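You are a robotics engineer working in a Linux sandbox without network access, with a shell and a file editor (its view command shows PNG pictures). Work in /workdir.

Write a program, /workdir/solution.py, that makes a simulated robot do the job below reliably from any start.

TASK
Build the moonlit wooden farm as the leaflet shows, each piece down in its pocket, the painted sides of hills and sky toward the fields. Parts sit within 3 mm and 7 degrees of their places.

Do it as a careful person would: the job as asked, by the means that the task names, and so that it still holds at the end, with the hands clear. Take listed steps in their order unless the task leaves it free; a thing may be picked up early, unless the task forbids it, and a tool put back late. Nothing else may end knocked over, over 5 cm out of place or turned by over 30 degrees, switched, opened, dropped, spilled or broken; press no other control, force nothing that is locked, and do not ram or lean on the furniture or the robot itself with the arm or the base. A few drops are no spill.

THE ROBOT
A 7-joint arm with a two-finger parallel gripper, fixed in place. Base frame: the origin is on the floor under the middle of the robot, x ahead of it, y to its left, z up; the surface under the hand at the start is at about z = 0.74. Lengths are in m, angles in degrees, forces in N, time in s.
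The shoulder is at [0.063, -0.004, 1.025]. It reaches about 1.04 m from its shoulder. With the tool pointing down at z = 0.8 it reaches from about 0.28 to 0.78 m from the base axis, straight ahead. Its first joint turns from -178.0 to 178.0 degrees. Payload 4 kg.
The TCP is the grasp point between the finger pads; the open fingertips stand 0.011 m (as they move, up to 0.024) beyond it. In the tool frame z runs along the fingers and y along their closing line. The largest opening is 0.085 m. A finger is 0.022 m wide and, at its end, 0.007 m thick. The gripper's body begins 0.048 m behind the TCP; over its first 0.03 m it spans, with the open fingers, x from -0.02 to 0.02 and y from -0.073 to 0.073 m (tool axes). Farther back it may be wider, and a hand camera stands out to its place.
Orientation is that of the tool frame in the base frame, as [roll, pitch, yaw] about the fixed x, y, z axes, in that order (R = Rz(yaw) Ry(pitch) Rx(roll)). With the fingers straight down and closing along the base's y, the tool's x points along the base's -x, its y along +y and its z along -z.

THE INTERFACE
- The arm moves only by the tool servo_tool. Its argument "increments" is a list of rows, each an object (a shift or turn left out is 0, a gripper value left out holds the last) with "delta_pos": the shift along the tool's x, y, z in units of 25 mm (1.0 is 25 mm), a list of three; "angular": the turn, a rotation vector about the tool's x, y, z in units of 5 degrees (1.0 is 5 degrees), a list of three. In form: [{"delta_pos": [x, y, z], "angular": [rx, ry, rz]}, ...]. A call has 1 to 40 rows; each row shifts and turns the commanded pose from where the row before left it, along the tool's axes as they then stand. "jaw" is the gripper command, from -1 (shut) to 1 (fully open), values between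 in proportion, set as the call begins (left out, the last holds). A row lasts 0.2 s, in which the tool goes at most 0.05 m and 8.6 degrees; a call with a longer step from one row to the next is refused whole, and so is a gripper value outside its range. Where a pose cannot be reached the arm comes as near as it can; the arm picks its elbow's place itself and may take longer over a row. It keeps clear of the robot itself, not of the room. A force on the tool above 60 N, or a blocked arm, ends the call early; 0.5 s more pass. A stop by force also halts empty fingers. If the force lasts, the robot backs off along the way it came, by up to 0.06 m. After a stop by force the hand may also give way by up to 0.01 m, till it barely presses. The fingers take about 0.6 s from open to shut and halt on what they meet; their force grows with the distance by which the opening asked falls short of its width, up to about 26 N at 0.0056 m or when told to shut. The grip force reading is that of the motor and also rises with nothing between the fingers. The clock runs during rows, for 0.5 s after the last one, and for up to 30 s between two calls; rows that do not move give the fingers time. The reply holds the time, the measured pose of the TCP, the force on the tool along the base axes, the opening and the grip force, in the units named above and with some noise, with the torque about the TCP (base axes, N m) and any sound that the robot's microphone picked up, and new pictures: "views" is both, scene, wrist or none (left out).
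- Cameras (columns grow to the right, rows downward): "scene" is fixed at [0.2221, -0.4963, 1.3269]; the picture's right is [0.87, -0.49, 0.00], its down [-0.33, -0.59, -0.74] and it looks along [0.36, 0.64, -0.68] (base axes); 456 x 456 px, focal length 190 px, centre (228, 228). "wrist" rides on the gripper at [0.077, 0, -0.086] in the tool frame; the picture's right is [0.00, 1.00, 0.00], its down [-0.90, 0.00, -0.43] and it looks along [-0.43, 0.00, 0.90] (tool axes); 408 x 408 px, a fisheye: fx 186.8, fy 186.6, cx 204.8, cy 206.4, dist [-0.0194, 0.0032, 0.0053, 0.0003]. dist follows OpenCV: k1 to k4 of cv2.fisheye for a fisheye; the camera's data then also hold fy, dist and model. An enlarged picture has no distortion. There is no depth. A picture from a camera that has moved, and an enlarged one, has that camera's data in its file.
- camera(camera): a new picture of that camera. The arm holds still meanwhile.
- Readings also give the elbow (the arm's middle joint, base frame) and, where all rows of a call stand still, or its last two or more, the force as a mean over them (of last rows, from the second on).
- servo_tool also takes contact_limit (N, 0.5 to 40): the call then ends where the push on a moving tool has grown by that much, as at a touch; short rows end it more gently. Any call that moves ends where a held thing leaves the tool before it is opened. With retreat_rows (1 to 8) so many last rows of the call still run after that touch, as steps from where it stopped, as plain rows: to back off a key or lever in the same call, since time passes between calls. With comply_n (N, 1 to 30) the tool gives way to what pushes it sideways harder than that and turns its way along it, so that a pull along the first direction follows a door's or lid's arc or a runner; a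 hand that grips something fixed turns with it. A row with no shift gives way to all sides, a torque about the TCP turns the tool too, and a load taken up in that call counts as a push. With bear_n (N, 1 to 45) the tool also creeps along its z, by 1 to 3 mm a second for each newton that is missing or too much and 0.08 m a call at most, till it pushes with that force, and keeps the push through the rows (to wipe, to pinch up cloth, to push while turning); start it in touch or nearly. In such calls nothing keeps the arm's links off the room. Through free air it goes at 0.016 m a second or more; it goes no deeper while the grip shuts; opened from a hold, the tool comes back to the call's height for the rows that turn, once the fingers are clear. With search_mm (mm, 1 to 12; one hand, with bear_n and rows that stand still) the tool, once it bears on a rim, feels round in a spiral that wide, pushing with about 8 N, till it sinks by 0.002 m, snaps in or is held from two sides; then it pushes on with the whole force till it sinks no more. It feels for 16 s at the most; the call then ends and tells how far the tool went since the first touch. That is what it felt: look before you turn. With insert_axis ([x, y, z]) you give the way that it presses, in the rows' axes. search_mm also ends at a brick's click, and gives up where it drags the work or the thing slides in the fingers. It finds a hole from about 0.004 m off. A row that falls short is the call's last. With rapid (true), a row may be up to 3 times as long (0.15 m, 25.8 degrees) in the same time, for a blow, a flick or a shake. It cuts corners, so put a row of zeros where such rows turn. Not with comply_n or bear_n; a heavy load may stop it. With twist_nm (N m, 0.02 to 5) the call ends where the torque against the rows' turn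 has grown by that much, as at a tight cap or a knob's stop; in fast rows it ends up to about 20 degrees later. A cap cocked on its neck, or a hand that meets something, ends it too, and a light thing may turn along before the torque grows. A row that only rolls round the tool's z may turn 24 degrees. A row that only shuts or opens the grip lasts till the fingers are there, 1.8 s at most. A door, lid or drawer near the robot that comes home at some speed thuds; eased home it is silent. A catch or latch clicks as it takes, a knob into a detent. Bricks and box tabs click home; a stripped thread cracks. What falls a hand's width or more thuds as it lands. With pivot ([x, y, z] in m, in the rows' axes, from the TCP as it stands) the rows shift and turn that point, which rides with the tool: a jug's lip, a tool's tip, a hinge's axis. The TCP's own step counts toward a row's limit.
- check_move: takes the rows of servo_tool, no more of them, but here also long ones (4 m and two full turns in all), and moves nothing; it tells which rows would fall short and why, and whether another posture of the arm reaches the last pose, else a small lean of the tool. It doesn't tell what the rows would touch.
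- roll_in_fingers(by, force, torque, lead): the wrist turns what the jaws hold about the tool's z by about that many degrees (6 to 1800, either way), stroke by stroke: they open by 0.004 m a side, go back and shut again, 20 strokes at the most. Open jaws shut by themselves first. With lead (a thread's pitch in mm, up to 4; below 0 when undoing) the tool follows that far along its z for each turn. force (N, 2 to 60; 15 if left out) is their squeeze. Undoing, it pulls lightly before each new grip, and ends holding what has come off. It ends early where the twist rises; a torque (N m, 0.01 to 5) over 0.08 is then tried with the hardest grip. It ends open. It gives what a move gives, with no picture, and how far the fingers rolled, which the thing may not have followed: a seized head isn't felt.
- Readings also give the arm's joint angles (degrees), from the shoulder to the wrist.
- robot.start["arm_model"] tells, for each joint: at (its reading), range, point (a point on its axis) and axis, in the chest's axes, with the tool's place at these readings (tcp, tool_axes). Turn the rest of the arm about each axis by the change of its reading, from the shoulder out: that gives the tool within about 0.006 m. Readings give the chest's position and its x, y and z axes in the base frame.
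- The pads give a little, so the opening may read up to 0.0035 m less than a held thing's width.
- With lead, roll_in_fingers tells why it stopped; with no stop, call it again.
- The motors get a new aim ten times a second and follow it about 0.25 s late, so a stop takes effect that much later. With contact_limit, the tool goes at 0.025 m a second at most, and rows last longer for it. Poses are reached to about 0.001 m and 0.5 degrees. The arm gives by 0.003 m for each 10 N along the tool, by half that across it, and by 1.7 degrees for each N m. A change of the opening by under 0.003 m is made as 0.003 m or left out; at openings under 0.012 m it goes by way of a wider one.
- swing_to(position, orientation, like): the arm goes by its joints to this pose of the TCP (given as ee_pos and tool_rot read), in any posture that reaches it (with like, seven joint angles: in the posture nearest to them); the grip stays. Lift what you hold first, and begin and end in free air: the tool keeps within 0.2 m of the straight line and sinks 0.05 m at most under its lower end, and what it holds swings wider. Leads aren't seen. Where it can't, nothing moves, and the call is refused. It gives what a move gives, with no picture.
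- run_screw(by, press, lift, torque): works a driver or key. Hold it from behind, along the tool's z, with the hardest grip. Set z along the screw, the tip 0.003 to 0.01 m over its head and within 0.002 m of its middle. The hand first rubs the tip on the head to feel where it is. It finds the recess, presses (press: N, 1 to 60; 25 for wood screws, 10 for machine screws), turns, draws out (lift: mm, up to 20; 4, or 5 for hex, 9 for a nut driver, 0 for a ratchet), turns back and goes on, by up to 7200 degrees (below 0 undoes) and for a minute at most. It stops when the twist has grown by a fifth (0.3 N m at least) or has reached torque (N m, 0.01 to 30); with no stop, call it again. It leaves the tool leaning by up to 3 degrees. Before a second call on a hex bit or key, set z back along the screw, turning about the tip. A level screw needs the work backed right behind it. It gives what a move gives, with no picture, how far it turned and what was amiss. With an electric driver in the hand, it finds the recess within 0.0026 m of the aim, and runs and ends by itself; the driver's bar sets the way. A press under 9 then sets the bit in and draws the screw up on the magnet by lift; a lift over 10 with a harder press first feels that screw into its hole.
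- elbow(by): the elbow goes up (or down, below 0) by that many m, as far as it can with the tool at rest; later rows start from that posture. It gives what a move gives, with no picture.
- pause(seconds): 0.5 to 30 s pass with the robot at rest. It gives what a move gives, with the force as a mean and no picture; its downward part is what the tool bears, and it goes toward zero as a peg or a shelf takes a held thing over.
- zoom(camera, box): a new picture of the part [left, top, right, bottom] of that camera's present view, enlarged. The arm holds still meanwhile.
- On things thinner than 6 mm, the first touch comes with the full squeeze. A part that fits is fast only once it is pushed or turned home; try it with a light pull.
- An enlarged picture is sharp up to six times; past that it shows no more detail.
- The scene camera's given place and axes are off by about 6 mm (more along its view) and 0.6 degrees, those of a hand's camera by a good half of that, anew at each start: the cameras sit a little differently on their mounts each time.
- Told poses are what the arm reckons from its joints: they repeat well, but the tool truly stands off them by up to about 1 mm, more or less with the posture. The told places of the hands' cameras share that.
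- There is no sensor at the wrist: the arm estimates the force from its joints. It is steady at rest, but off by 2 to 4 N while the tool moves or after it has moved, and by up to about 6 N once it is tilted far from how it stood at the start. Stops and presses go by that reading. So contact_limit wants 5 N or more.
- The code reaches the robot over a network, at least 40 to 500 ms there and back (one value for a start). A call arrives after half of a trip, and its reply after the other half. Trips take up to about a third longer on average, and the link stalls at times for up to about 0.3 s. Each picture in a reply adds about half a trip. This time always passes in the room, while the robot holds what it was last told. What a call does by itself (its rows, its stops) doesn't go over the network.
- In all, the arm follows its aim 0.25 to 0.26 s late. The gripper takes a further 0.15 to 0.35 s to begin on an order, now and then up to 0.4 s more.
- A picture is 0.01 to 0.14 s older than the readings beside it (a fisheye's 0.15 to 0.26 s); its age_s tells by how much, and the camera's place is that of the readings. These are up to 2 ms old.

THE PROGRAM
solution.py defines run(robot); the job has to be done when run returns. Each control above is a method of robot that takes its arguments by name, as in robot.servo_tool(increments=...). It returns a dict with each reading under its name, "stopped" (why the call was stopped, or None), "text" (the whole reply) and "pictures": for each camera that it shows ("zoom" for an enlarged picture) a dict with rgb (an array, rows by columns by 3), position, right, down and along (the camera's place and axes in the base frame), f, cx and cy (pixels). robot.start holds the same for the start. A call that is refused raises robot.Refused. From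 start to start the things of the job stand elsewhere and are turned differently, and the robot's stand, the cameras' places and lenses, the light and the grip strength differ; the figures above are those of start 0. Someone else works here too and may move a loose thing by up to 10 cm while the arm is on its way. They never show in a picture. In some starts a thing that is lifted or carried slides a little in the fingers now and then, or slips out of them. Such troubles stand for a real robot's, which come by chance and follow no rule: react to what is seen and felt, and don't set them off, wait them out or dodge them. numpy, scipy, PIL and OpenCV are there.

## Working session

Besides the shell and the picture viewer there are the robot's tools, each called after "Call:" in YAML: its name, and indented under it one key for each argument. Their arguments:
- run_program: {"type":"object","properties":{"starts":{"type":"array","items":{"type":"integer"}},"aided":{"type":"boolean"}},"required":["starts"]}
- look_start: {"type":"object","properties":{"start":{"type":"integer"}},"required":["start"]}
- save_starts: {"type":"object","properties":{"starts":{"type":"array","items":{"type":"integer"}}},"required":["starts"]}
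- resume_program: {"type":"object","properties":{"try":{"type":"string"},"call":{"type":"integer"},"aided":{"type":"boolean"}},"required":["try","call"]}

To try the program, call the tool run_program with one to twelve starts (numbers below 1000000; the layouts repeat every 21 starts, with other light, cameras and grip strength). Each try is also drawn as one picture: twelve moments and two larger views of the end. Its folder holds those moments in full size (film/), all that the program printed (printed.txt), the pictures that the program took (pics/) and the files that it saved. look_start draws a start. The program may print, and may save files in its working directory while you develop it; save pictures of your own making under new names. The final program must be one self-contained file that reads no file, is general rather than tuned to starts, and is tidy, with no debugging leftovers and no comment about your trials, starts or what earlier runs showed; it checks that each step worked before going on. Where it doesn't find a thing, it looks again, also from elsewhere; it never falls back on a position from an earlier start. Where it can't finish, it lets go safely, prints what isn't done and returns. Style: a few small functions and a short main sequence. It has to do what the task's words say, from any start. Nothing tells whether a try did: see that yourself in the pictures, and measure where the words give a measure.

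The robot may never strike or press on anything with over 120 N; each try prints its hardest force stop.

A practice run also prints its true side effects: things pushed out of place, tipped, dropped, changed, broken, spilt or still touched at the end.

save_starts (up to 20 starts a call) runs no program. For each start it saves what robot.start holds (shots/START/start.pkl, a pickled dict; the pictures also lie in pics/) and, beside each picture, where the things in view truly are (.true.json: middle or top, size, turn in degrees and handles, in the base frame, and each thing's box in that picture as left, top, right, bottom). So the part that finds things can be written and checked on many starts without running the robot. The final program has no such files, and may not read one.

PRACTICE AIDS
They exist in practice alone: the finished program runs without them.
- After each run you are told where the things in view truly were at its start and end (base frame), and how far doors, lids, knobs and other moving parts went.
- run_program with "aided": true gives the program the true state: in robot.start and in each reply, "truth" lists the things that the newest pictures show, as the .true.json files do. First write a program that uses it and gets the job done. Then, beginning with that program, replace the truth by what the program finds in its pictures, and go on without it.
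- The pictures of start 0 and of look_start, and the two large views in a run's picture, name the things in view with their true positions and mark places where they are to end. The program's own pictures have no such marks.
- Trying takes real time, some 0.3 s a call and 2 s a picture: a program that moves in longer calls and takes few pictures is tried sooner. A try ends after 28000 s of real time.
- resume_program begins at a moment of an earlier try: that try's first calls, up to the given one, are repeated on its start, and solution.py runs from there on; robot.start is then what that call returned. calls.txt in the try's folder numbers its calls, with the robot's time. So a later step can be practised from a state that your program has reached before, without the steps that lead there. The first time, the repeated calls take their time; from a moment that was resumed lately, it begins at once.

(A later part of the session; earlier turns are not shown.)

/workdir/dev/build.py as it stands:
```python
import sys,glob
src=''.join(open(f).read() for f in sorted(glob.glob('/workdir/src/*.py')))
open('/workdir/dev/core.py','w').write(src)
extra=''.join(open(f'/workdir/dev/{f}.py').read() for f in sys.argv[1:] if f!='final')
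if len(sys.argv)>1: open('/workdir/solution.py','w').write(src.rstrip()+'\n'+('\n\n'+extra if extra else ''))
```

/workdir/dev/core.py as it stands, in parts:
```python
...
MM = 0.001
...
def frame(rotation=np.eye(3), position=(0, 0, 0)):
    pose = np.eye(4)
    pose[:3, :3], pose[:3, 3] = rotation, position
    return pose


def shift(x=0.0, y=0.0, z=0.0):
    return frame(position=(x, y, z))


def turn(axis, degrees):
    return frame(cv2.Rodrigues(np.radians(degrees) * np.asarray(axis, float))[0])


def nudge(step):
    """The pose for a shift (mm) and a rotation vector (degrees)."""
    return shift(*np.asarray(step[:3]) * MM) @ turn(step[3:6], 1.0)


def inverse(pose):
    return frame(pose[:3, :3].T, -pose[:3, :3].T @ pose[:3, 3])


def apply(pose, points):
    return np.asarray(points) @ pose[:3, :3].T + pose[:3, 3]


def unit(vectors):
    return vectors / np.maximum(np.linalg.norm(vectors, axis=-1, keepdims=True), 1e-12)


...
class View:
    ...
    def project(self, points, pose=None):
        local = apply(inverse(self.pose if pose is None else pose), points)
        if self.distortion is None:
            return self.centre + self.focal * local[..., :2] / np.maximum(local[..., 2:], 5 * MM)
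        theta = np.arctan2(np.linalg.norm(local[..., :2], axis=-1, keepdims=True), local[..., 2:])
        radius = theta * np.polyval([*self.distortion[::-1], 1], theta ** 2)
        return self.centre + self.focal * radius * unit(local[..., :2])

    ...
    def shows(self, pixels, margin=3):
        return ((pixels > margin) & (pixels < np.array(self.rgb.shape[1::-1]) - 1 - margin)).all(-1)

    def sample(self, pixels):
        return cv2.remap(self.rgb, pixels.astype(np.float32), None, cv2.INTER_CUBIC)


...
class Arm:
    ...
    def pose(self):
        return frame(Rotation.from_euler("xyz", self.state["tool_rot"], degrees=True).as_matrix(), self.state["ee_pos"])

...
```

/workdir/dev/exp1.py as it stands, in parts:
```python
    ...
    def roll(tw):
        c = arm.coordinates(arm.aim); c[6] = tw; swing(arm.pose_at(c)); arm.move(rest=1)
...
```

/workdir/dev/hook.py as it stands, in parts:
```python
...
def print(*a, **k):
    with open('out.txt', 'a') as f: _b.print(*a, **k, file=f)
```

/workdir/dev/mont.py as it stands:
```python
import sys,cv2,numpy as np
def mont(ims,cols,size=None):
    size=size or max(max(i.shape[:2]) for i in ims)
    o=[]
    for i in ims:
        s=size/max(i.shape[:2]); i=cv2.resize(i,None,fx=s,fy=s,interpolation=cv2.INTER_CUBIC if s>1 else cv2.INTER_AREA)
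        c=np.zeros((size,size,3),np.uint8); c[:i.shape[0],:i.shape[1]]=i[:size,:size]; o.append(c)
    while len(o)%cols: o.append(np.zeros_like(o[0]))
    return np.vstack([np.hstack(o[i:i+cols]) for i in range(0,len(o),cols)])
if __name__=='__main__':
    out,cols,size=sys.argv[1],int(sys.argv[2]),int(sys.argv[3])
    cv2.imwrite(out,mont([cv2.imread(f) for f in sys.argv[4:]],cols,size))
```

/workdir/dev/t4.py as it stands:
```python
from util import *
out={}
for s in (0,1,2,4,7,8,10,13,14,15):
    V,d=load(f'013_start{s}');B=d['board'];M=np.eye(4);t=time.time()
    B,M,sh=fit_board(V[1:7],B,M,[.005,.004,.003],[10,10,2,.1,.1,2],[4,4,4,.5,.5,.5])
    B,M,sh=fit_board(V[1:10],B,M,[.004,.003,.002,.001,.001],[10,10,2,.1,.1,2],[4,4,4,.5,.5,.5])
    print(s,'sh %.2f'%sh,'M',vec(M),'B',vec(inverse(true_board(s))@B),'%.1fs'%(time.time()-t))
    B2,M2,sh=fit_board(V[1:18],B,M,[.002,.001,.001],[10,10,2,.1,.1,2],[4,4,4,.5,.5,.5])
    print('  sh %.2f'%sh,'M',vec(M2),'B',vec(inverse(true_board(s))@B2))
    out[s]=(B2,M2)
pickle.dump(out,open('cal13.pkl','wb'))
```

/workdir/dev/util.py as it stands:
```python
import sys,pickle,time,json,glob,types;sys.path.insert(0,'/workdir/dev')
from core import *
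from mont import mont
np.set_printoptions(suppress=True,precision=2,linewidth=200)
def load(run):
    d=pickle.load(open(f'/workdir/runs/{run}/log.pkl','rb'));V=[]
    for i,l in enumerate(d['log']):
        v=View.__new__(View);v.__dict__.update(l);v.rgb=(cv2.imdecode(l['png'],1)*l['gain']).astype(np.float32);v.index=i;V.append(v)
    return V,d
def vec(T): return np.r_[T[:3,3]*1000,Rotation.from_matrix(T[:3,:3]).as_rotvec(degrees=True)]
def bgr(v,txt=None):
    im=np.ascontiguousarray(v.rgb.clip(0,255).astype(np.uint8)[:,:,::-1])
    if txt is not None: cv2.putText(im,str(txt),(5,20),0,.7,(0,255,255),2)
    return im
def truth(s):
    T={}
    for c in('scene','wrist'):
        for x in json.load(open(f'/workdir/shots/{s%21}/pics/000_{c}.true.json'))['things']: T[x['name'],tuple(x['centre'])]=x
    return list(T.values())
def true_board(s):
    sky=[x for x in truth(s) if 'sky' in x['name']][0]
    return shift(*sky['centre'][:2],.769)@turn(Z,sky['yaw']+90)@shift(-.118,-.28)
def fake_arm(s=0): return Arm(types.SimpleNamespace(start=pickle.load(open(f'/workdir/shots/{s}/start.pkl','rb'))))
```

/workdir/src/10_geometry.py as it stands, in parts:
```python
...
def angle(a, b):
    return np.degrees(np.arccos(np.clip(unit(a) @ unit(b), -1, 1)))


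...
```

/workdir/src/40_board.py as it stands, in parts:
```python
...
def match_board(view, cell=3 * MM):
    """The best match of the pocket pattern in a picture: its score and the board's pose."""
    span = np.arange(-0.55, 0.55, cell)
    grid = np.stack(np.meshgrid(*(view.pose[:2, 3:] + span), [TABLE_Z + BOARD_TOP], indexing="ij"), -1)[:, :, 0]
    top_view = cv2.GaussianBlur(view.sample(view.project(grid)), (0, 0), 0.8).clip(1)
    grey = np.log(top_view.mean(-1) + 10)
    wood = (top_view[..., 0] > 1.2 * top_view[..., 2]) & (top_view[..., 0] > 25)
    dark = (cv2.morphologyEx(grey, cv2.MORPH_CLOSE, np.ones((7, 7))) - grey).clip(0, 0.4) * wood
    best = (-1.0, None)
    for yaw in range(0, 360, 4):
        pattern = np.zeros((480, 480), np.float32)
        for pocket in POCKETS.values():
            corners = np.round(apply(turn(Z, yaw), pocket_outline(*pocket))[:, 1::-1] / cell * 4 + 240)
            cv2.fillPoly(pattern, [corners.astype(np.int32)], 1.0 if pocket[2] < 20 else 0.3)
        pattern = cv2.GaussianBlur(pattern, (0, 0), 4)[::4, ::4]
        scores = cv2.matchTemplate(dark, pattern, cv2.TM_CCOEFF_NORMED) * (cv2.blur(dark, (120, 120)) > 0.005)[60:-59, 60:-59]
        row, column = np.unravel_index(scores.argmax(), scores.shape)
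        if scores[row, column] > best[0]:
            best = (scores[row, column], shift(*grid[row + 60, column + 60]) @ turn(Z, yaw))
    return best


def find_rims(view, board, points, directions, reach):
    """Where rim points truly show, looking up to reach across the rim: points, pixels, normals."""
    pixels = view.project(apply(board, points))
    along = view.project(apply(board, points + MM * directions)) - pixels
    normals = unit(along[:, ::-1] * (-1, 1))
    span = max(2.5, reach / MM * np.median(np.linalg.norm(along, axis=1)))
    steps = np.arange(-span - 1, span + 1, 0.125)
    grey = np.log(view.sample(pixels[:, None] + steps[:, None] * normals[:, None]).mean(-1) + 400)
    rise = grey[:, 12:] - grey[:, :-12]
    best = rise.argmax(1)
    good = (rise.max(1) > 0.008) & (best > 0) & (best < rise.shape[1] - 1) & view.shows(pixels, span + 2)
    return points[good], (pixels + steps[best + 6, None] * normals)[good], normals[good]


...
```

```bash
cd /workdir
cat > src/20_kit.py <<'EOF'
# ---------------------------------------------------------------- the kit (sizes in mm)

TABLE_Z = 0.74
MAT_TOP, RACK_TOP, BOARD_TOP = 8.7 * MM, 25 * MM, 28.7 * MM

# In the board's frame x runs from the fields to the sky and y to the left.
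# A pocket is (x, y, diameter) or (x, y, depth, width, turn).
POCKETS = {
    "green tile": (-70, 75, 31, 31, 45), "red tile": (-70, 15, 31, 31, 45), "olive tile": (-70, -45, 31, 31, 45),
    "farmhouse": (-6, -78, 27, 51, 0), "barn": (-13, 100, 27, 45, 0),
    "pumpkin": (-34, -15, 17), "silo": (-10, 48, 23),
    "left tree": (4, 5, 11), "middle tree": (4, -30, 11), "right tree": (-48, -112, 11),
    "wide hill": (30, 62.5, 10, 116, 0), "narrow hill": (30, -75, 10, 91, 0),
    "olive hill": (52, 0, 10, 241, 0), "moon": (71, -35, 9, 13, 0), "sky": (90, 0, 10, 241, 0),
}


def ring(radius, height, count=24):
    angles = np.linspace(0, 2 * np.pi, count, endpoint=False)
    return np.c_[radius * np.cos(angles), radius * np.sin(angles), np.full(count, height)]


def box(xs, ys, zs):
    return np.array(list(itertools.product(xs, ys, zs))) * MM


def block(depth, width, bottom, top):
    return box((-depth / 2, depth / 2), (-width / 2, width / 2), (bottom, top))


def lathed(*profile):
    return np.vstack([ring(radius, height) for radius, height in profile]) * MM


def gabled(length, *profile):
    return np.vstack([block(2 * half, length, height, height)[::2] for half, height in profile])


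def panel(paint, *skyline):
    posts = [box((-4.5, 4.5), [y], (0, top)) for y, top in skyline]
    return [(paint, np.vstack(pair)) for pair in zip(posts, posts[1:])]


class Shape:
    """A kind of piece: painted convex solids above its foot, alike after a turn by 360 / folds (0: round)."""

    def __init__(self, folds, *solids):
        self.folds, self.solids, self.paint = folds, solids, solids[0][0]
        self.points = np.vstack([points for _, points in solids])
        self.size = np.ptp(self.points, axis=0)
        self.middle = Z * self.size[2] / 2
        self.radius = np.linalg.norm(self.points - self.middle, axis=1).max()


SHAPES = {
    "green tile": Shape(4, ("green", block(30, 30, 0, 18))),
    "red tile": Shape(4, ("red", block(30, 30, 0, 18))),
    "olive tile": Shape(4, ("olive", block(30, 30, 0, 18))),
    "farmhouse": Shape(2, ("white", block(26, 50, 0, 40)), ("wood", block(10, 20, 40, 45))),
    "barn": Shape(2, ("red", block(26, 44, 0, 36)), ("wood", block(10, 20, 36, 41))),
    "pumpkin": Shape(0, ("orange", lathed((8.5, 9), (12.3, 13), (13.5, 20), (11.5, 26), (5, 29.5))),
                     ("orange", lathed((8, 0), (8, 9))), ("green", lathed((2, 29), (2, 35)))),
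    "silo": Shape(0, ("white", lathed((11, 0), (11, 56))), ("wood", lathed((4, 56), (4, 62)))),
    "dome": Shape(0, ("grey", lathed((13, 0), (13, 11), (9, 18), (1, 23)))),
    "farmhouse roof": Shape(2, ("grey", gabled(56, (16, 0), (16, 8), (0.7, 25)))),
    "barn roof": Shape(2, ("brown", gabled(50, (16, 0), (16, 8), (10, 17.5), (0.5, 23)))),
    "tree": Shape(0, ("leaf", lathed((7, 17), (13, 23), (13, 30), (2, 66))), ("brown", lathed((5, 0), (5, 18)))),
    "chimney": Shape(4, ("red", block(12, 12, 0, 28))),
    "wide hill": Shape(1, *panel("green", (-57.5, 34.5), (0, 64.5), (20, 71.5), (57.5, 74))),
    "narrow hill": Shape(1, *panel("green", (-45, 72), (-10, 66.5), (21, 54), (45, 37))),
    "olive hill": Shape(1, *panel("olive", (-120, 96), (-30, 81.5), (0, 84.5), (50, 94.5), (85, 90.5), (120, 78.5))),
    "moon": Shape(2, ("white", lathed((20, -4), (20, 4))[:, ::-1] + 116 * MM * Z), ("navy", block(8, 12, 0, 98))),
    "sky": Shape(1, *panel("navy", (-120, 127), (-70, 135.5), (0, 139), (70, 135.5), (120, 127))),
}


EOF
cat >> dev/util.py <<'EOF'
NAMES={'night sky panel':'sky','olive hill panel':'olive hill','wide green hill':'wide hill','narrow green hill':'narrow hill','wooden moon':'moon','wooden tree':'tree','green field tile':'green tile','red field tile':'red tile','olive field tile':'olive tile','wooden barn':'barn','barn roof':'barn roof','wooden farmhouse':'farmhouse','farmhouse roof':'farmhouse roof','wooden chimney':'chimney','wooden silo':'silo','silo dome':'dome','wooden pumpkin':'pumpkin'}
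def load13(s):
    V,d=load(f'013_start{s}');B,M=pickle.load(open('/workdir/dev/cal13.pkl','rb'))[s]
    for v in V: v.pose=v.told@M
    return V,B,M
S13=(0,1,2,4,7,8,10,13,14,15)
EOF
python3 dev/build.py; cd dev; cat > t5.py <<'EOF'
from util import *
D={}
for s in S13:
    V,B,M=load13(s)
    def samp(P):
        o=[]
        for v in V[10:18]:
            u=v.project(apply(B,P));k=v.shows(u,60);o.append(v.sample(u[None])[0][k])
        return o
    tp=np.array([(x,y,-.029) for x in np.arange(-.15,.15,.01) for y in(-.48,-.47)]+[(.2,y,-.029) for y in np.arange(.15,.4,.005)]+[(-.2,y,-.029) for y in np.arange(-.4,.4,.01)])
    o=samp(tp);tab=np.median(np.vstack(o),0);print(s,tab,[int(np.median(x[:,1])) if len(x) else 0 for x in o])
    g=190/tab
    D.setdefault('table',[]).append(np.vstack(o)*g)
    D.setdefault('mat',[]).append(np.vstack(samp(np.array([(x,y,-.02) for x in np.arange(-.15,.13,.01) for y in(-.17,-.2,-.3)])))*g)
    D.setdefault('board',[]).append(np.vstack(samp(np.array([(x,y,0) for x in np.arange(-.1,.1,.005) for y in(-.1,0,.1)])))*g)
    D.setdefault('rack',[]).append(np.vstack(samp(np.array([(-.03,y,0) for y in np.arange(.17,.33,.002)])))*g)
    for x in truth(s):
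        if x['tilt']>3: continue
        n=NAMES[x['name']];sh=SHAPES[n];T=shift(*x['centre'][:2],x['foot_top_z'][0])@turn(Z,x['yaw']+90);px=[]
        for v in V[10:18]:
            P=sh.solids[0][1]
            if 'hill' in n or n=='sky': P=P.copy();P[:,2]=P[:,2].clip(P[:,2].max()*.7)
            u=v.project(apply(T,P))
            if not v.shows(u).all() or u[:,1].max()>360: continue
            m=np.zeros((408,408),np.uint8);cv2.fillConvexPoly(m,cv2.convexHull(u.round().astype(np.int32)),1);m=cv2.erode(m,np.ones((5,5)));px.append(cv2.GaussianBlur(v.rgb,(0,0),.7)[m>0]*g)
        if px: D.setdefault(n,[]).append(np.vstack(px))
for n,L in D.items():
    f=lambda p:np.c_[np.log((p[:,0]+4)/(p[:,1]+4)),np.log((p[:,2]+4)/(p[:,1]+4)),p.max(1)]
    a=f(np.vstack(L));m=np.array([np.median(f(p),0) for p in L if len(p)])
    print('%-15s'%n,'r',np.percentile(a[:,0],[5,50,95]),'b',np.percentile(a[:,1],[5,50,95]),'v',np.percentile(a[:,2],[2,50,98]).round(),'startspread',m.std(0))
EOF
python3 t5.py
```

```text
0 [191.9  192.62 194.02] [176, 192, 209, 207, 193, 200, 0, 157]
1 [186.36 181.27 183.39] [174, 183, 189, 184, 172, 186, 0, 158]
2 [194.41 186.22 178.12] [171, 189, 202, 192, 188, 176, 0, 184]
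4 [217.08 197.   184.73] [187, 199, 214, 223, 191, 204, 0, 196]
7 [172.19 173.12 174.97] [158, 196, 177, 200, 180, 159, 0, 167]
8 [192.28 185.6  186.61] [179, 203, 192, 187, 180, 177, 0, 179]
10 [187.94 179.74 171.07] [156, 208, 190, 211, 169, 178, 0, 191]
13 [203.57 204.26 203.98] [194, 203, 237, 227, 202, 222, 0, 197]
14 [168.58 163.84 160.12] [159, 186, 182, 176, 153, 164, 0, 162]
15 [193.75 183.93 173.25] [171, 179, 194, 201, 188, 192, 0, 168]
table           r [-0.01 -0.    0.01] b [-0.01  0.    0.01] v [141. 191. 225.] startspread [0.   0.   0.28]
mat             r [0.15 0.16 0.19] b [-0.34 -0.31 -0.28] v [116. 182. 211.] startspread [0.   0.01 6.95]
board           r [0.2  0.22 0.26] b [-0.49 -0.42 -0.34] v [ 71. 154. 183.] startspread [0.01 0.01 3.2 ]
rack            r [0.11 0.14 0.15] b [-0.3  -0.27 -0.24] v [146. 216. 241.] startspread [0.01 0.01 5.61]
sky             r [-0.1  -0.06  0.01] b [0.1  0.26 0.32] v [ 50.  86. 105.] startspread [0.01 0.01 6.1 ]
olive hill      r [0.04 0.05 0.17] b [-1.87 -1.17 -0.99] v [ 55. 182. 209.] startspread [0.   0.03 9.31]
wide hill       r [-0.91 -0.77 -0.03] b [-0.46 -0.41 -0.31] v [ 70.  97. 174.] startspread [0.03 0.01 3.45]
narrow hill     r [-0.77 -0.66 -0.41] b [-0.5  -0.37 -0.33] v [ 43. 110. 125.] startspread [0.01 0.01 4.61]
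moon            r [-0.02  0.02  0.06] b [-0.12 -0.07 -0.04] v [146. 223. 259.] startspread [ 0.01  0.   12.54]
tree            r [-0.54 -0.47 -0.31] b [-1.25 -1.09 -0.77] v [ 58.  96. 132.] startspread [0.03 0.08 8.39]
green tile      r [-0.6  -0.51 -0.38] b [-0.48 -0.34 -0.28] v [ 40. 113. 150.] startspread [0.01 0.01 5.58]
red tile        r [0.72 0.95 1.04] b [-0.41 -0.25 -0.17] v [ 87. 202. 240.] startspread [ 0.02  0.02 10.8 ]
olive tile      r [-0.04  0.03  0.06] b [-1.2  -1.02 -0.9 ] v [107. 177. 202.] startspread [0.   0.02 7.05]
barn            r [0.16 1.06 1.22] b [-0.42 -0.29 -0.21] v [101. 188. 247.] startspread [0.03 0.03 7.39]
barn roof       r [0.54 0.62 0.69] b [-0.54 -0.42 -0.29] v [ 80. 124. 154.] startspread [0.01 0.02 5.73]
farmhouse       r [-0.03  0.02  0.18] b [-0.34 -0.07 -0.04] v [114. 216. 261.] startspread [ 0.    0.   10.66]
silo            r [0.   0.05 0.12] b [-0.25 -0.1  -0.05] v [126. 202. 245.] startspread [0.01 0.01 8.96]
farmhouse roof  r [-0.04 -0.01  0.02] b [-0.    0.04  0.07] v [ 38.  85. 108.] startspread [0.01 0.01 6.46]
chimney         r [0.86 1.12 1.26] b [-0.57 -0.31 -0.22] v [ 80. 184. 226.] startspread [ 0.01  0.05 17.08]
```

```bash
cd /workdir && cat > src/30_view.py <<'EOF'
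# ---------------------------------------------------------------- pictures

# The ranges of log(red / green), log(blue / green) and brightness, with the table as grey of 190.
PAINTS = {
    "green": ((-1.1, -0.25), (-0.65, -0.12), (20, 300)), "leaf": ((-0.75, -0.18), (-1.9, -0.62), (20, 300)),
    "olive": ((-0.16, 0.24), (-2.6, -0.7), (30, 300)), "orange": ((0.4, 1.2), (-2.8, -0.9), (60, 330)),
    "red": ((0.76, 1.9), (-0.75, 0.0), (40, 330)), "brown": ((0.44, 1.1), (-0.95, -0.2), (20, 190)),
    "navy": ((-0.3, 0.12), (0.11, 0.9), (0, 170)), "grey": ((-0.1, 0.12), (-0.2, 0.13), (5, 122)),
    "white": ((-0.16, 0.13), (-0.2, -0.03), (85, 330)), "wood": ((0.08, 0.36), (-0.62, -0.19), (50, 330)),
}


class View:
    """A picture with its camera; mount corrects the camera's told pose, gain its colours."""

    def __init__(self, picture, mount=np.eye(4), gain=1.0):
        axes = Rotation.from_matrix(np.array([picture[k] for k in ("right", "down", "along")]).T)
        self.told = frame(axes.as_matrix(), picture["position"])
        self.pose = self.told @ mount
        self.focal = np.array([picture["f"], picture.get("fy", picture["f"])])
        self.centre = np.array([picture["cx"], picture["cy"]]) - 0.5
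        self.distortion = picture.get("dist")
        self.raw = picture["rgb"]
        self.hidden = np.zeros(self.raw.shape[:2], np.float32)
        self.balance(gain)

    def balance(self, gain):
        """Sets the colours, and for each paint how well each pixel matches it (0 to 1)."""
        self.rgb = (self.raw * gain).astype(np.float32)
        self.rgb[(self.raw[..., 1] > 250) & (self.raw[..., 2] > 200)] = (255, 250, 230)
        smooth = cv2.GaussianBlur(self.rgb, (0, 0), 0.7) + 4
        traits = np.log(smooth[..., 0] / smooth[..., 1]), np.log(smooth[..., 2] / smooth[..., 1]), smooth.max(-1) - 4
        self.paints = {name: np.clip(0.5 + 8 * np.min([np.minimum(trait - low, high - trait) / (high - low)
                                                       for trait, (low, high) in zip(traits, ranges)], 0), 0, 1)
                       for name, ranges in PAINTS.items()}

    def project(self, points, pose=None):
        local = apply(inverse(self.pose if pose is None else pose), points)
        if self.distortion is None:
            return self.centre + self.focal * local[..., :2] / np.maximum(local[..., 2:], 5 * MM)
        theta = np.arctan2(np.linalg.norm(local[..., :2], axis=-1, keepdims=True), local[..., 2:])
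        radius = theta * np.polyval([*self.distortion[::-1], 1], theta ** 2)
        return self.centre + self.focal * radius * unit(local[..., :2])

    def on_level(self, pixels, height):
        rays = np.insert((pixels - self.centre) / self.focal, 2, 1.0, axis=-1) @ self.pose[:3, :3].T
        return self.pose[:3, 3] + rays * (height - self.pose[2, 3]) / rays[..., 2:]

    def pixel_size(self, point):
        return max((point - self.pose[:3, 3]) @ self.pose[:3, 2], 0.05) / self.focal[0]

    def shows(self, pixels, margin=3):
        inside = ((pixels > margin) & (pixels < np.array(self.hidden.shape[::-1]) - 1 - margin)).all(-1)
        return inside & (sample(self.hidden, pixels) < 0.5)

    def silhouette(self, solids):
        mask = np.zeros_like(self.hidden)
        for corners in solids:
            cv2.fillConvexPoly(mask, cv2.convexHull(self.project(corners).clip(-9999, 9999).round().astype(np.int32)), 1)
        return mask


def sample(image, pixels):
    grid = np.array(pixels, np.float32, ndmin=3)
    return cv2.remap(image, grid, None, cv2.INTER_CUBIC).reshape(pixels.shape[:-1] + image.shape[2:])


EOF
sed -i 's/view.sample(view.project(grid))/sample(view.rgb, view.project(grid))/; s/view.sample(pixels\[/sample(view.rgb, pixels[/' src/40_board.py
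python3 - <<'EOF'
s=open('/workdir/dev/util.py').read()
s=s.replace("v.rgb=(cv2.imdecode(l['png'],1)*l['gain']).astype(np.float32);","v.raw=cv2.imdecode(l['png'],1);v.hidden=np.zeros(v.raw.shape[:2],np.float32);v.rgb=(v.raw*l['gain']).astype(np.float32);")
s=s.replace("    for v in V: v.pose=v.told@M\n","""    px=np.vstack([v.raw[::4,::4].reshape(-1,3) for v in V[10:18]]).astype(float);g=190/np.median(px[(px.min(1)>110)&(px.max(1)<1.3*px.min(1))],0)
    for v in V: v.pose=v.told@M;v.gain=g;v.balance(g)
""")
s+='''
def load78():
    M=nudge([-2.3,-.8,-3.5,0,.05,-.12]);o={}
    for n in '78':
        for i,l in enumerate(pickle.load(open(f'/workdir/runs/00{n}_start0/log.pkl','rb'))):
            if l['tag'] not in('hand','multi'): v=o[f'{n}.{i}']=View(l['pic'],M,190/np.array([191.9,192.6,194.0]));v.tag=l['tag']
    return o
PC=dict(green=(120,160,0),leaf=(0,255,0),olive=(0,220,220),orange=(0,140,255),brown=(30,60,130),red=(0,0,255),navy=(255,0,0),grey=(200,0,200),white=(255,255,255),wood=(70,70,70))
def labels(v):
    im=np.zeros(v.rgb.shape,np.uint8)
    for n,c in PC.items(): im[v.paints[n]>.5]=c
    return im
'''
open('/workdir/dev/util.py','w').write(s)
EOF
python3 dev/build.py; cd dev; cat > t6.py <<'EOF'
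from util import *
ims=[]
for s,i in ((1,10),(1,15),(4,10),(13,17),(10,10),(14,10),(7,16),(8,10)):
    V,B,M=load13(s);ims+=[bgr(V[i],s),labels(V[i])];print(190/V[0].gain)
C=load78()
for k in ('7.10','7.13','7.15','7.17','7.22','7.24','7.26','8.7'): ims+=[bgr(C[k],k),labels(C[k])]
t=time.time();C[k].balance(1);print(time.time()-t)
cv2.imwrite('../pics/a.png',mont(ims,8,235))
EOF
python3 t6.py
```

```text
[184. 179. 180.]
[184. 179. 180.]
[220. 200. 186.]
[210. 210. 210.]
[188. 179. 170.]
[170. 165. 160.]
[174. 174. 172.]
[193. 186. 186.]
0.015032291412353516
```

View /workdir/pics/a.png

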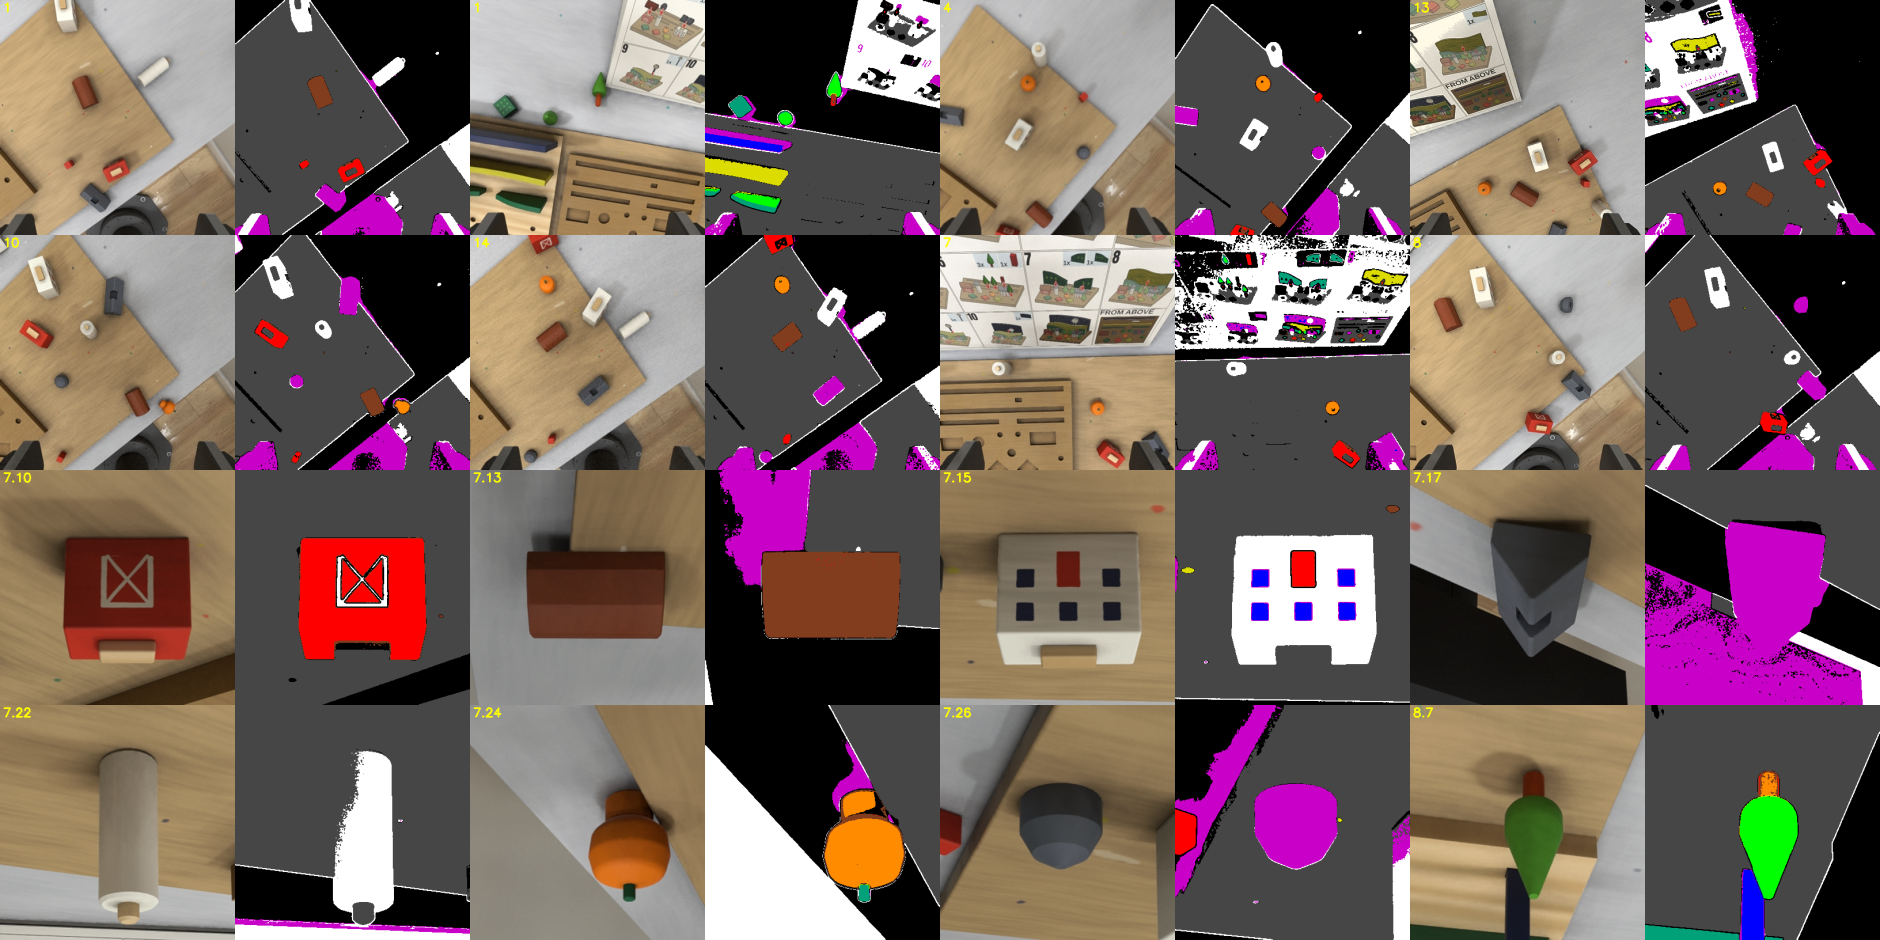

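```bash
cd /workdir/dev; cat > t7.py <<'EOF'
from util import *
C=load78()
def tr(k,n,*pts):
    v=C[k];s=cv2.GaussianBlur(v.rgb,(0,0),1)+4;o=[]
    for x,y in pts:
        p=s[int(y*1.7),int(x*1.7)];o.append('(%.2f %.2f %d)'%(np.log(p[0]/p[1]),np.log(p[2]/p[1]),p.max()-4))
    print(n,*o)
tr('7.22','silo',(104,65),(104,100),(104,180),(130,55),(157,65),(90,65),(130,35))
tr('7.15','house',(64,70),(130,70),(200,70),(130,55))
tr('7.17','hroof',(130,60),(130,70),(130,100))
tr('7.26','dome',(125,84),(88,100),(125,100),(125,150))
tr('8.7','trunk/tree',(126,72),(126,85),(126,98),(103,120),(126,170))
tr('7.24','pump',(160,92),(160,102),(128,140),(162,170),(162,190))
tr('8.9','wide/olive/stem',(60,95),(100,100),(60,120),(60,170),(207,60),(207,150),(200,225))
tr('8.13','sky/olive',(70,175),(120,180),(120,100),(120,125))
tr('8.16','sky back/olive back/hill',(120,110),(120,116),(120,148),(70,182))
tr('8.19','broof',(130,86),(130,110),(130,150))
tr('7.10','barn',(80,75),(80,140),(80,180))
EOF
python3 t7.py
```

```text
silo (0.12 -0.22 98) (0.11 -0.21 111) (0.09 -0.18 129) (0.11 -0.19 117) (0.08 -0.15 136) (0.19 -0.35 97) (0.17 -0.34 150)
house (0.10 -0.18 104) (0.10 -0.18 109) (0.08 -0.15 120) (0.18 -0.32 130)
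hroof (0.03 -0.04 38) (0.03 -0.03 41) (0.04 -0.02 42)
dome (0.05 -0.07 34) (0.00 0.01 38) (0.03 -0.02 38) (-0.04 0.06 89)
trunk/tree (0.98 -0.93 80) (1.00 -1.04 85) (-0.47 -1.24 66) (-0.52 -1.22 87) (-0.57 -1.15 101)
pump (0.71 -1.19 68) (0.70 -1.30 78) (0.68 -1.22 118) (0.63 -1.05 215) (-0.68 -0.50 45)
wide/olive/stem (-0.48 -0.48 51) (-0.47 -0.48 53) (-0.65 -0.49 57) (0.10 -1.56 106) (-0.02 0.30 33) (-0.12 0.40 39) (0.03 -0.10 144)
sky/olive (-0.10 0.39 46) (-0.11 0.37 46) (0.06 -1.67 93) (0.07 -1.77 110)
sky back/olive back/hill (-0.03 0.14 50) (-0.03 0.15 50) (0.21 -1.30 41) (-0.41 -0.76 33)
broof (0.64 -0.43 54) (0.65 -0.40 55) (0.60 -0.38 117)
barn (1.14 -0.39 75) (1.21 -0.39 88) (1.21 -0.35 178)
```

```bash
cd /workdir && python3 - <<'EOF'
s=open('src/30_view.py').read()
a=s.index('PAINTS = {');b=s.index('class View')
s=s[:a]+'''PAINTS = {
    "green": ((-1.1, -0.2), (-0.85, -0.1), (0, 300)), "leaf": ((-0.8, -0.15), (-1.8, -0.6), (0, 300)),
    "olive": ((-0.16, 0.28), (-2.4, -0.65), (0, 300)), "orange": ((0.35, 1.1), (-2.2, -0.7), (20, 330)),
    "red": ((0.72, 1.7), (-0.75, 0.05), (20, 330)), "brown": ((0.42, 0.85), (-0.75, -0.15), (0, 220)),
    "bark": ((0.55, 1.4), (-1.4, -0.45), (0, 220)), "wood": ((0.06, 0.34), (-0.62, -0.17), (30, 330)),
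    "navy": ((-0.3, 0.12), (0.06, 0.7), (-20, 170)), "grey": ((-0.12, 0.12), (-0.2, 0.16), (0, 118)),
    "white": ((-0.14, 0.15), (-0.225, -0.025), (60, 330)),
}


'''+s[b:]
a=s.index('        self.paints = {');b=s.index('    def project')
s=s[:a]+'''        self.paints = {name: 1 / (1 + np.max([np.abs(2 * trait - low - high) / (high - low)
                                              for trait, (low, high) in zip(traits, ranges)], 0) ** 8)
                       for name, ranges in PAINTS.items()}
        self.painted = np.max([match for name, match in self.paints.items() if name != "wood"], 0)

'''+s[b:]
open('src/30_view.py','w').write(s)
EOF
cat > src/45_pieces.py <<'EOF'
# ---------------------------------------------------------------- pieces in pictures

LOOSE, STANDING = (20, 20, 8, 10, 10, 15), (20, 20, 8, 0.01, 0.01, 15)
FALLEN = [turn(X, 90)] + [turn(Y, degrees) for degrees in (90, 110, 140, 180)]


def outline(shape, pose, view):
    """For each painted solid: its paint, its points on the piece's silhouette, their pixels and normals."""
    polygons = []
    for _, corners in shape.solids:
        pixels = view.project(apply(pose, corners))
        order = cv2.convexHull(pixels.astype(np.float32), returnPoints=False).ravel()
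        sides = np.roll(pixels[order], -1, 0) - pixels[order]
        normals = unit(sides[:, ::-1] * (1, -1))
        polygons.append((corners[np.r_[order, order[0]]], np.linalg.norm(sides, axis=1), normals,
                         (normals * pixels[order]).sum(1)))
    spacing = max(2, max(2 * MM, shape.radius / 25) / view.pixel_size(apply(pose, shape.middle)))
    for (paint, _), (corners, lengths, normals, _) in zip(shape.solids, polygons):
        ends = np.r_[0, np.cumsum(lengths)]
        along = np.linspace(0, ends[-1], min(300, int(ends[-1] / spacing) + 3))[1:-1]
        points = np.transpose([np.interp(along, ends, column) for column in corners.T])
        pixels, outward = view.project(apply(pose, points)), normals[np.searchsorted(ends, along) - 1]
        free = np.all([((pixels + outward) @ sides.T > limits).any(1) for _, _, sides, limits in polygons], 0)
        free &= view.shows(pixels) & view.shows(pixels + 3 * outward)
        if paint != "wood" and free.any():
            yield paint, points[free], pixels[free], outward[free]


def find_edges(shape, pose, view, ground, reach):
    """The silhouette's points in sight, their normals, and how many pixels out the edge truly is (or NaN)."""
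    span = max(3, reach * MM / view.pixel_size(apply(pose, shape.middle)))
    steps = np.arange(-span - 3, span + 3, 0.25)
    found = [(np.zeros((0, 3)), np.zeros((0, 2)), np.zeros(0))]
    for paint, points, pixels, normals in outline(shape, pose, view):
        lines = pixels[:, None] + steps[:, None] * normals[:, None]
        match, colour = cv2.blur(sample(view.paints[paint], lines), (7, 1)), sample(view.rgb, lines)
        drop = (match[:, :-24] - match[:, 24:]).clip(0)
        strength = drop * np.linalg.norm(colour[:, 15:-9] - colour[:, 9:-15], axis=-1)
        rows, best = np.arange(len(lines)), (strength / (1 + (steps[12:-12] / span) ** 2)).argmax(1)
        peak = (strength - 0.6 * strength[rows, best, None]).clip(1e-9) * (np.abs(steps[12:-12] - steps[best + 12, None]) < 2)
        offsets = np.where((drop[rows, best] > 0.2) & (strength[rows, best] > 2), peak @ steps[12:-12] / peak.sum(1), np.nan)
        inside, spots = pixels - 2 * normals, apply(pose, points)
        covered = (sample(view.painted, inside) > 0.7) & (match.max(1) < 0.5)
        in_sight = ~covered & (spots[:, 2] > ground.at(spots) - 3 * MM)
        found.append((points[in_sight], normals[in_sight], offsets[in_sight]))
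    return [np.concatenate(column) for column in zip(*found)]


def fit_piece(shape, pose, views, ground, play, reaches=(6, 4, 3, 2, 1.5), axes=np.eye(3)):
    """Adjusts a piece's pose to its silhouettes, within a play (mm, degrees) along and about the axes."""
    pivot, step = frame(axes, apply(pose, shape.middle)), np.zeros(7)

    def moved(step):
        return pivot @ nudge(step) @ inverse(pivot) @ pose

    for reach in reaches:
        equations = []
        for view in views:
            points, normals, offsets = find_edges(shape, moved(step), view, ground, reach)
            size = view.pixel_size(pivot[:3, 3]) / MM
            pixels = view.project(np.array([apply(moved(step + 0.1 * change), points) for change in np.eye(7)]))
            slopes = np.c_[((pixels[:6] - pixels[6]) * normals).sum(-1).T * size / 0.1, np.ones(len(points))]
            noise = np.full(len(points), np.hypot(0.15, 0.4 * size))
            equations.append(np.c_[slopes, offsets * size + slopes[:, :6] @ step[:6], noise][~np.isnan(offsets)])
        slopes, wanted, noise = np.split(np.vstack(equations), (7, 8), axis=1)
        for _ in range(4):
            misfit = (slopes @ step[:, None] - wanted) / np.maximum(0.25 * reach, 2 * noise)
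            weighted = slopes / (1 + misfit ** 2) / (4 * noise ** 2)
            step = np.linalg.solve(weighted.T @ slopes + np.diag(1 / np.r_[play, 0.3] ** 2), weighted.T @ wanted).ravel()
    return moved(step)


def likeness(shape, pose, views, ground):
    """How well the views show the piece in this pose, by its outline and its paints (0 to 1)."""
    edges, paints = [np.zeros(3)], [np.zeros(10)]
    for view in views:
        offsets = find_edges(shape, pose, view, ground, 2)[2]
        edges.append(np.nan_to_num(np.exp(-(offsets / np.hypot(1.2, MM / view.pixel_size(pose[:3, 3]))) ** 2)))
        match = np.full(view.hidden.shape, np.nan, np.float32)
        solids = [(paint, ground.cut(apply(pose, corners))) for paint, corners in shape.solids]
        for paint, corners in sorted(solids, key=lambda solid: -np.linalg.norm(solid[1].mean(0) - view.pose[:3, 3])):
            np.copyto(match, view.paints[paint], where=view.silhouette([corners]) > view.hidden)
        paints.append(match[(match > 0.4) | (match >= 0) & (view.painted < 0.7)] > 0.4)
    return np.concatenate(edges).mean() * np.concatenate(paints).mean()


def showing(views, shape, pose):
    return [view for view in views if view.shows(view.project(apply(pose, shape.points))).mean() > 0.4]


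def guesses(shape, view, taken, ground, attitudes):
    """For each patch of the piece's paint outside the taken area: a rough score and the pose that covers it best."""
    match = np.where((view.hidden > 0) | (taken > 0), 0.4, view.paints[shape.paint]).astype(np.float32)
    patches = cv2.morphologyEx((match > 0.55).astype(np.uint8), cv2.MORPH_OPEN, np.ones((4, 4)))
    solids = [corners for paint, corners in shape.solids if paint == shape.paint]
    middle = np.vstack(solids).mean(0)
    for (left, top, width, height, area), centre in zip(*(part[1:] for part in cv2.connectedComponentsWithStats(patches)[2:])):
        size = view.pixel_size(view.on_level(centre, TABLE_Z))
        if not 0.25 * np.prod(np.sort(shape.size)[:2]) < area * size ** 2 < 40 * shape.radius ** 2:
            continue
        floor, border = ground.at(view.on_level(centre, TABLE_Z + BOARD_TOP)), int(2 * shape.radius / size)
        gains = cv2.copyMakeBorder(match - 0.5, *[border] * 4, cv2.BORDER_CONSTANT, value=-0.1)
        gains, tried = gains[top:top + height + 2 * border, left:left + width + 2 * border], []
        for attitude in attitudes:
            level = floor - apply(attitude, shape.points - middle)[:, 2].min()
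            pose = shift(*view.on_level(centre, level)) @ attitude @ shift(*-middle)
            mask = view.silhouette([apply(pose, corners) for corners in solids])
            x, y, w, h = cv2.boundingRect(mask.astype(np.uint8))
            if 0 < w <= gains.shape[1] and h <= gains.shape[0]:
                _, gain, _, at = cv2.minMaxLoc(cv2.matchTemplate(gains, mask[y:y + h, x:x + w], cv2.TM_CCORR))
                spot = view.on_level(centre + at + (left - border - x, top - border - y), level)
                tried.append((gain / max(area, mask.sum()), shift(*spot) @ attitude @ shift(*-middle)))
        if tried:
            yield max(tried, key=lambda guess: guess[0])


def find_piece(shape, views, taken, ground):
    """The likeness and the pose of the best match for a piece, standing or else fallen."""
    best = (0.0, None)
    for tilt in [np.eye(4)] + FALLEN:
        standing = tilt[2, 2] == 1
        yaws = range(0, (360 // shape.folds if shape.folds else 1) if standing else 360, 15)
        attitudes, spots = [turn(Z, yaw) @ tilt for yaw in yaws], []
        rough = [guess for view, mask in zip(views, taken) for guess in guesses(shape, view, mask, ground, attitudes)]
        for _, pose in sorted(rough, key=lambda guess: -guess[0])[:6]:
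            if sum(np.linalg.norm(pose[:3, 3] - spot) < 15 * MM for spot in spots) < 2:
                spots.append(pose[:3, 3])
                for start in [pose] if standing else [pose, about(apply(pose, shape.middle), turn(Z, 180)) @ pose]:
                    near = showing(views, shape, start)
                    fitted = fit_piece(shape, start, near, ground, LOOSE, (8, 8, 6, 4, 3, 2))
                    best = max(best, (likeness(shape, fitted, near, ground) - 0.05 * (not standing), fitted),
                               key=lambda find: find[0])
            if standing and best[0] > 0.7:
                return best
    return best


EOF
cat >> src/10_geometry.py <<'EOF'
def about(point, rotation):
    return shift(*point) @ rotation @ shift(*-point)


class Relief:
    """A map of the heights of convex solids above the table."""
    CELL, CELLS = 1.5 * MM, 1400

    def __init__(self, solids=(), below=None):
        self.heights = np.full((self.CELLS,) * 2, TABLE_Z, np.float32) if below is None else below.heights.copy()
        self.grown = {0: self.heights}
        for corners in solids:
            cells = self.cells(corners)
            mask = np.zeros(np.ptp(cells, axis=0) + 1, np.uint8)
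            cv2.fillConvexPoly(mask, cv2.convexHull((cells - cells.min(0))[:, ::-1].astype(np.int32)), 1)
            cells = np.argwhere(mask) + cells.min(0)
            planes = ConvexHull(corners).equations
            planes = planes[planes[:, 2] > 0.15]
            tops = (-((cells - self.CELLS // 2) * self.CELL @ planes[:, :2].T + planes[:, 3]) / planes[:, 2]).min(1)
            self.heights[tuple(cells.T)] = np.maximum(self.heights[tuple(cells.T)], tops)

    def cells(self, points):
        return (np.round(points[..., :2] / self.CELL).astype(int) + self.CELLS // 2).clip(0, self.CELLS - 1)

    def at(self, points, around=0):
        """The greatest height within so many cells of each point."""
        if around not in self.grown:
            self.grown[around] = cv2.dilate(self.heights, cv2.getStructuringElement(cv2.MORPH_ELLIPSE, (2 * around + 1,) * 2))
        return self.grown[around][tuple(np.moveaxis(self.cells(points), -1, 0))]

    def cut(self, points):
        """The points, raised to the surface where they are below it."""
        return np.c_[points[:, :2], np.maximum(points[:, 2], self.at(points))]


EOF
python3 dev/build.py; cd dev; cat >> util.py <<'EOF'
def draw(im,v,shape,pose,col=(255,255,0),k=1):
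    for _,_,px,_ in outline(shape,pose,v):
        for u in px: cv2.circle(im,tuple(((u+.5)*k-.5).round().astype(int)),0 if k<2 else 1,col,-1)
    return im
def cmp_truth(s,name,pose):
    c=apply(pose,SHAPES[name].middle);T=[x for x in truth(s) if NAMES[x['name']]==name]
    if not T: return ''
    x=min(T,key=lambda x:np.linalg.norm(c-x['centre']));return 'err %s tilt %d'%(((c-x['centre'])*1000).round(1),x['tilt'])
EOF
cat > t8.py <<'EOF'
from util import *
for s in map(int,sys.argv[1:]):
    V,B,M=load13(s);views=V[10:18]
    G=shift(0,0,TABLE_Z-B[2,3])@B
    ground=Relief([apply(G,box((-180,148),(-408,408),(0,8.7))),apply(G,block(210,280,0,28.7)),apply(G,box((-78,138),(150,410),(0,25)))])
    for v in views: v.hidden[365:,:70]=1;v.hidden[365:,-70:]=1
    taken=[v.hidden*0 for v in views];found=[]
    for n in sorted(list(SHAPES)+['tree']*2,key=lambda n:-SHAPES[n].radius):
        t=time.time();q,P=find_piece(SHAPES[n],views,taken,ground)
        if P is None: print(n,'none');continue
        print(s,'%-15s q %.2f tilt %3d'%(n,q,angle(Z,P[:3,2])),cmp_truth(s,n,P),'%.1fs'%(time.time()-t))
        found.append((n,P))
        for v,m in zip(views,taken): m+=cv2.dilate(v.silhouette([apply(P,c) for _,c in SHAPES[n].solids]),np.ones((3,3)))
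    ims=[]
    for i in (14,15,16,17,13,12,11,10):
        im=bgr(V[i],i)
        for n,P in found: draw(im,V[i],SHAPES[n],P)
        ims.append(im)
    cv2.imwrite('../pics/a.png',mont(ims,4,408))
EOF
python3 t8.py 1 10
```

```text
1 sky             q 0.86 tilt   0 err [-0.9 -0.1 -0.6] tilt 0 1.0sTraceback (most recent call last):
  File "/workdir/dev/t8.py", line 9, in <module>
    t=time.time();q,P=find_piece(SHAPES[n],views,taken,ground)
                      ~~~~~~~~~~^^^^^^^^^^^^^^^^^^^^^^^^^^^^^^
  File "/workdir/dev/core.py", line 453, in find_piece
    fitted = fit_piece(shape, start, near, ground, LOOSE, (8, 8, 6, 4, 3, 2))
  File "/workdir/dev/core.py", line 388, in fit_piece
    slopes, wanted, noise = np.split(np.vstack(equations), (7, 8), axis=1)
                                     ~~~~~~~~~^^^^^^^^^^^
    return _nx.concatenate(arrs, 0, dtype=dtype, casting=casting)
           ~~~~~~~~~~~~~~~^^^^^^^^^^^^^^^^^^^^^^^^^^^^^^^^^^^^^^^
ValueError: need at least one array to concatenate
```

```bash
cd /workdir && sed -i 's/        equations = \[\]/        equations = [np.zeros((0, 9))]/; s/.mean() > 0.4\]/.mean() > 0.25]/' src/45_pieces.py && sed -i 's/("brown", lathed((5, 0)/("bark", lathed((5, 0)/' src/20_kit.py && python3 dev/build.py; cd dev; export OMP_NUM_THREADS=1; python3 t8.py 1 10
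```

```text
1 sky             q 0.86 tilt   0 err [-0.9 -0.1 -0.6] tilt 0 0.7s
1 olive hill      q 0.48 tilt 179 err [ -1.    0.  -10.4] tilt 0 9.9s
1 wide hill       q 0.80 tilt   0 err [-1.3 -0.4  0.1] tilt 0 0.4s
1 moon            q 0.64 tilt   1 err [-1.6 -1.1  2.5] tilt 0 4.4s
1 narrow hill     q 0.78 tilt   0 err [-0.2 -0.8 -1.3] tilt 0 0.2s
1 farmhouse       q 0.86 tilt   0 err [-0.2 -1.4 -0.1] tilt 0 0.2s
1 farmhouse roof  q 0.86 tilt   0 err [-0.2 -0.8 -1.5] tilt 0 0.2s
1 tree            q 0.75 tilt   1 err [-0.4 -0.5  0.6] tilt 0 0.0s
1 tree            q 0.80 tilt   0 err [-0.7 -1.1  1.1] tilt 0 0.0s
1 tree            q 0.70 tilt 111 err [ 0.3 -0.2  4.1] tilt 108 0.4s
1 silo            q 0.73 tilt  90  2.7s
1 barn            q 0.71 tilt   8 err [-0.3 -0.   3.6] tilt 0 0.0s
1 barn roof       q 0.87 tilt   0 err [ 0.1 -0.7 -0.8] tilt 0 0.1s
1 green tile      q 0.87 tilt   1 err [-1.2 -1.4 -1.2] tilt 0 0.0s
1 red tile        q 0.84 tilt   7 err [ 0.1  0.8 -3.9] tilt 0 0.0s
1 olive tile      q 0.67 tilt   8 err [-1.5 -0.6  1.1] tilt 0 1.2s
1 pumpkin         q 0.78 tilt   2  0.0s
1 dome            q 0.85 tilt   2  0.1s
1 chimney         q 0.76 tilt   0 err [-0.7 -1.1 -1.8] tilt 0 0.1s
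10 sky             q 0.91 tilt   0 err [-1.2  0.7 -1.8] tilt 0 0.6s
10 olive hill      q 0.87 tilt   0 err [-1.1  0.1 -0.8] tilt 0 1.1s
10 wide hill       q 0.76 tilt   0 err [-1.4  0.7  1.2] tilt 0 0.5s
10 moon            q 0.44 tilt 171 err [-713.7 -450.5  -13.8] tilt 0 6.9s
10 narrow hill     q 0.80 tilt   0 err [-1.4  0.8 -0.8] tilt 0 0.2s
10 farmhouse       q 0.58 tilt   7 err [ 183.7 -185.1   -8. ] tilt 0 3.1s
10 farmhouse roof  q 0.83 tilt   2 err [-0.2  1.5 -0.6] tilt 0 0.2s
10 tree            q 0.70 tilt   1 err [-1.3  0.3  1.9] tilt 0 0.1s
10 tree            q 0.77 tilt   1 err [-1.4  0.6  2.5] tilt 0 0.0s
10 tree            q 0.79 tilt   1 err [-1.6  0.9  1.7] tilt 0 0.0s
10 silo            q 0.45 tilt 137  3.7s
10 barn            q 0.70 tilt   0 err [-0.5  1.7  0.4] tilt 0 0.1s
10 barn roof       q 0.78 tilt   1 err [0.4 1.2 1.6] tilt 0 0.0s
10 green tile      q 0.70 tilt   2 err [-1.2 -0.3  1.2] tilt 0 0.5s
10 red tile        q 0.85 tilt   2 err [-1.9  0.8 -3.9] tilt 0 0.0s
10 olive tile      q 0.72 tilt   3 err [-1.1  0.6  2.2] tilt 0 0.1s
10 pumpkin         q 0.64 tilt  18  0.2s
10 dome            q 0.74 tilt   1  0.1s
10 chimney         q 0.63 tilt   0 err [-0.7  1.4  0.8] tilt 0 1.0s
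```

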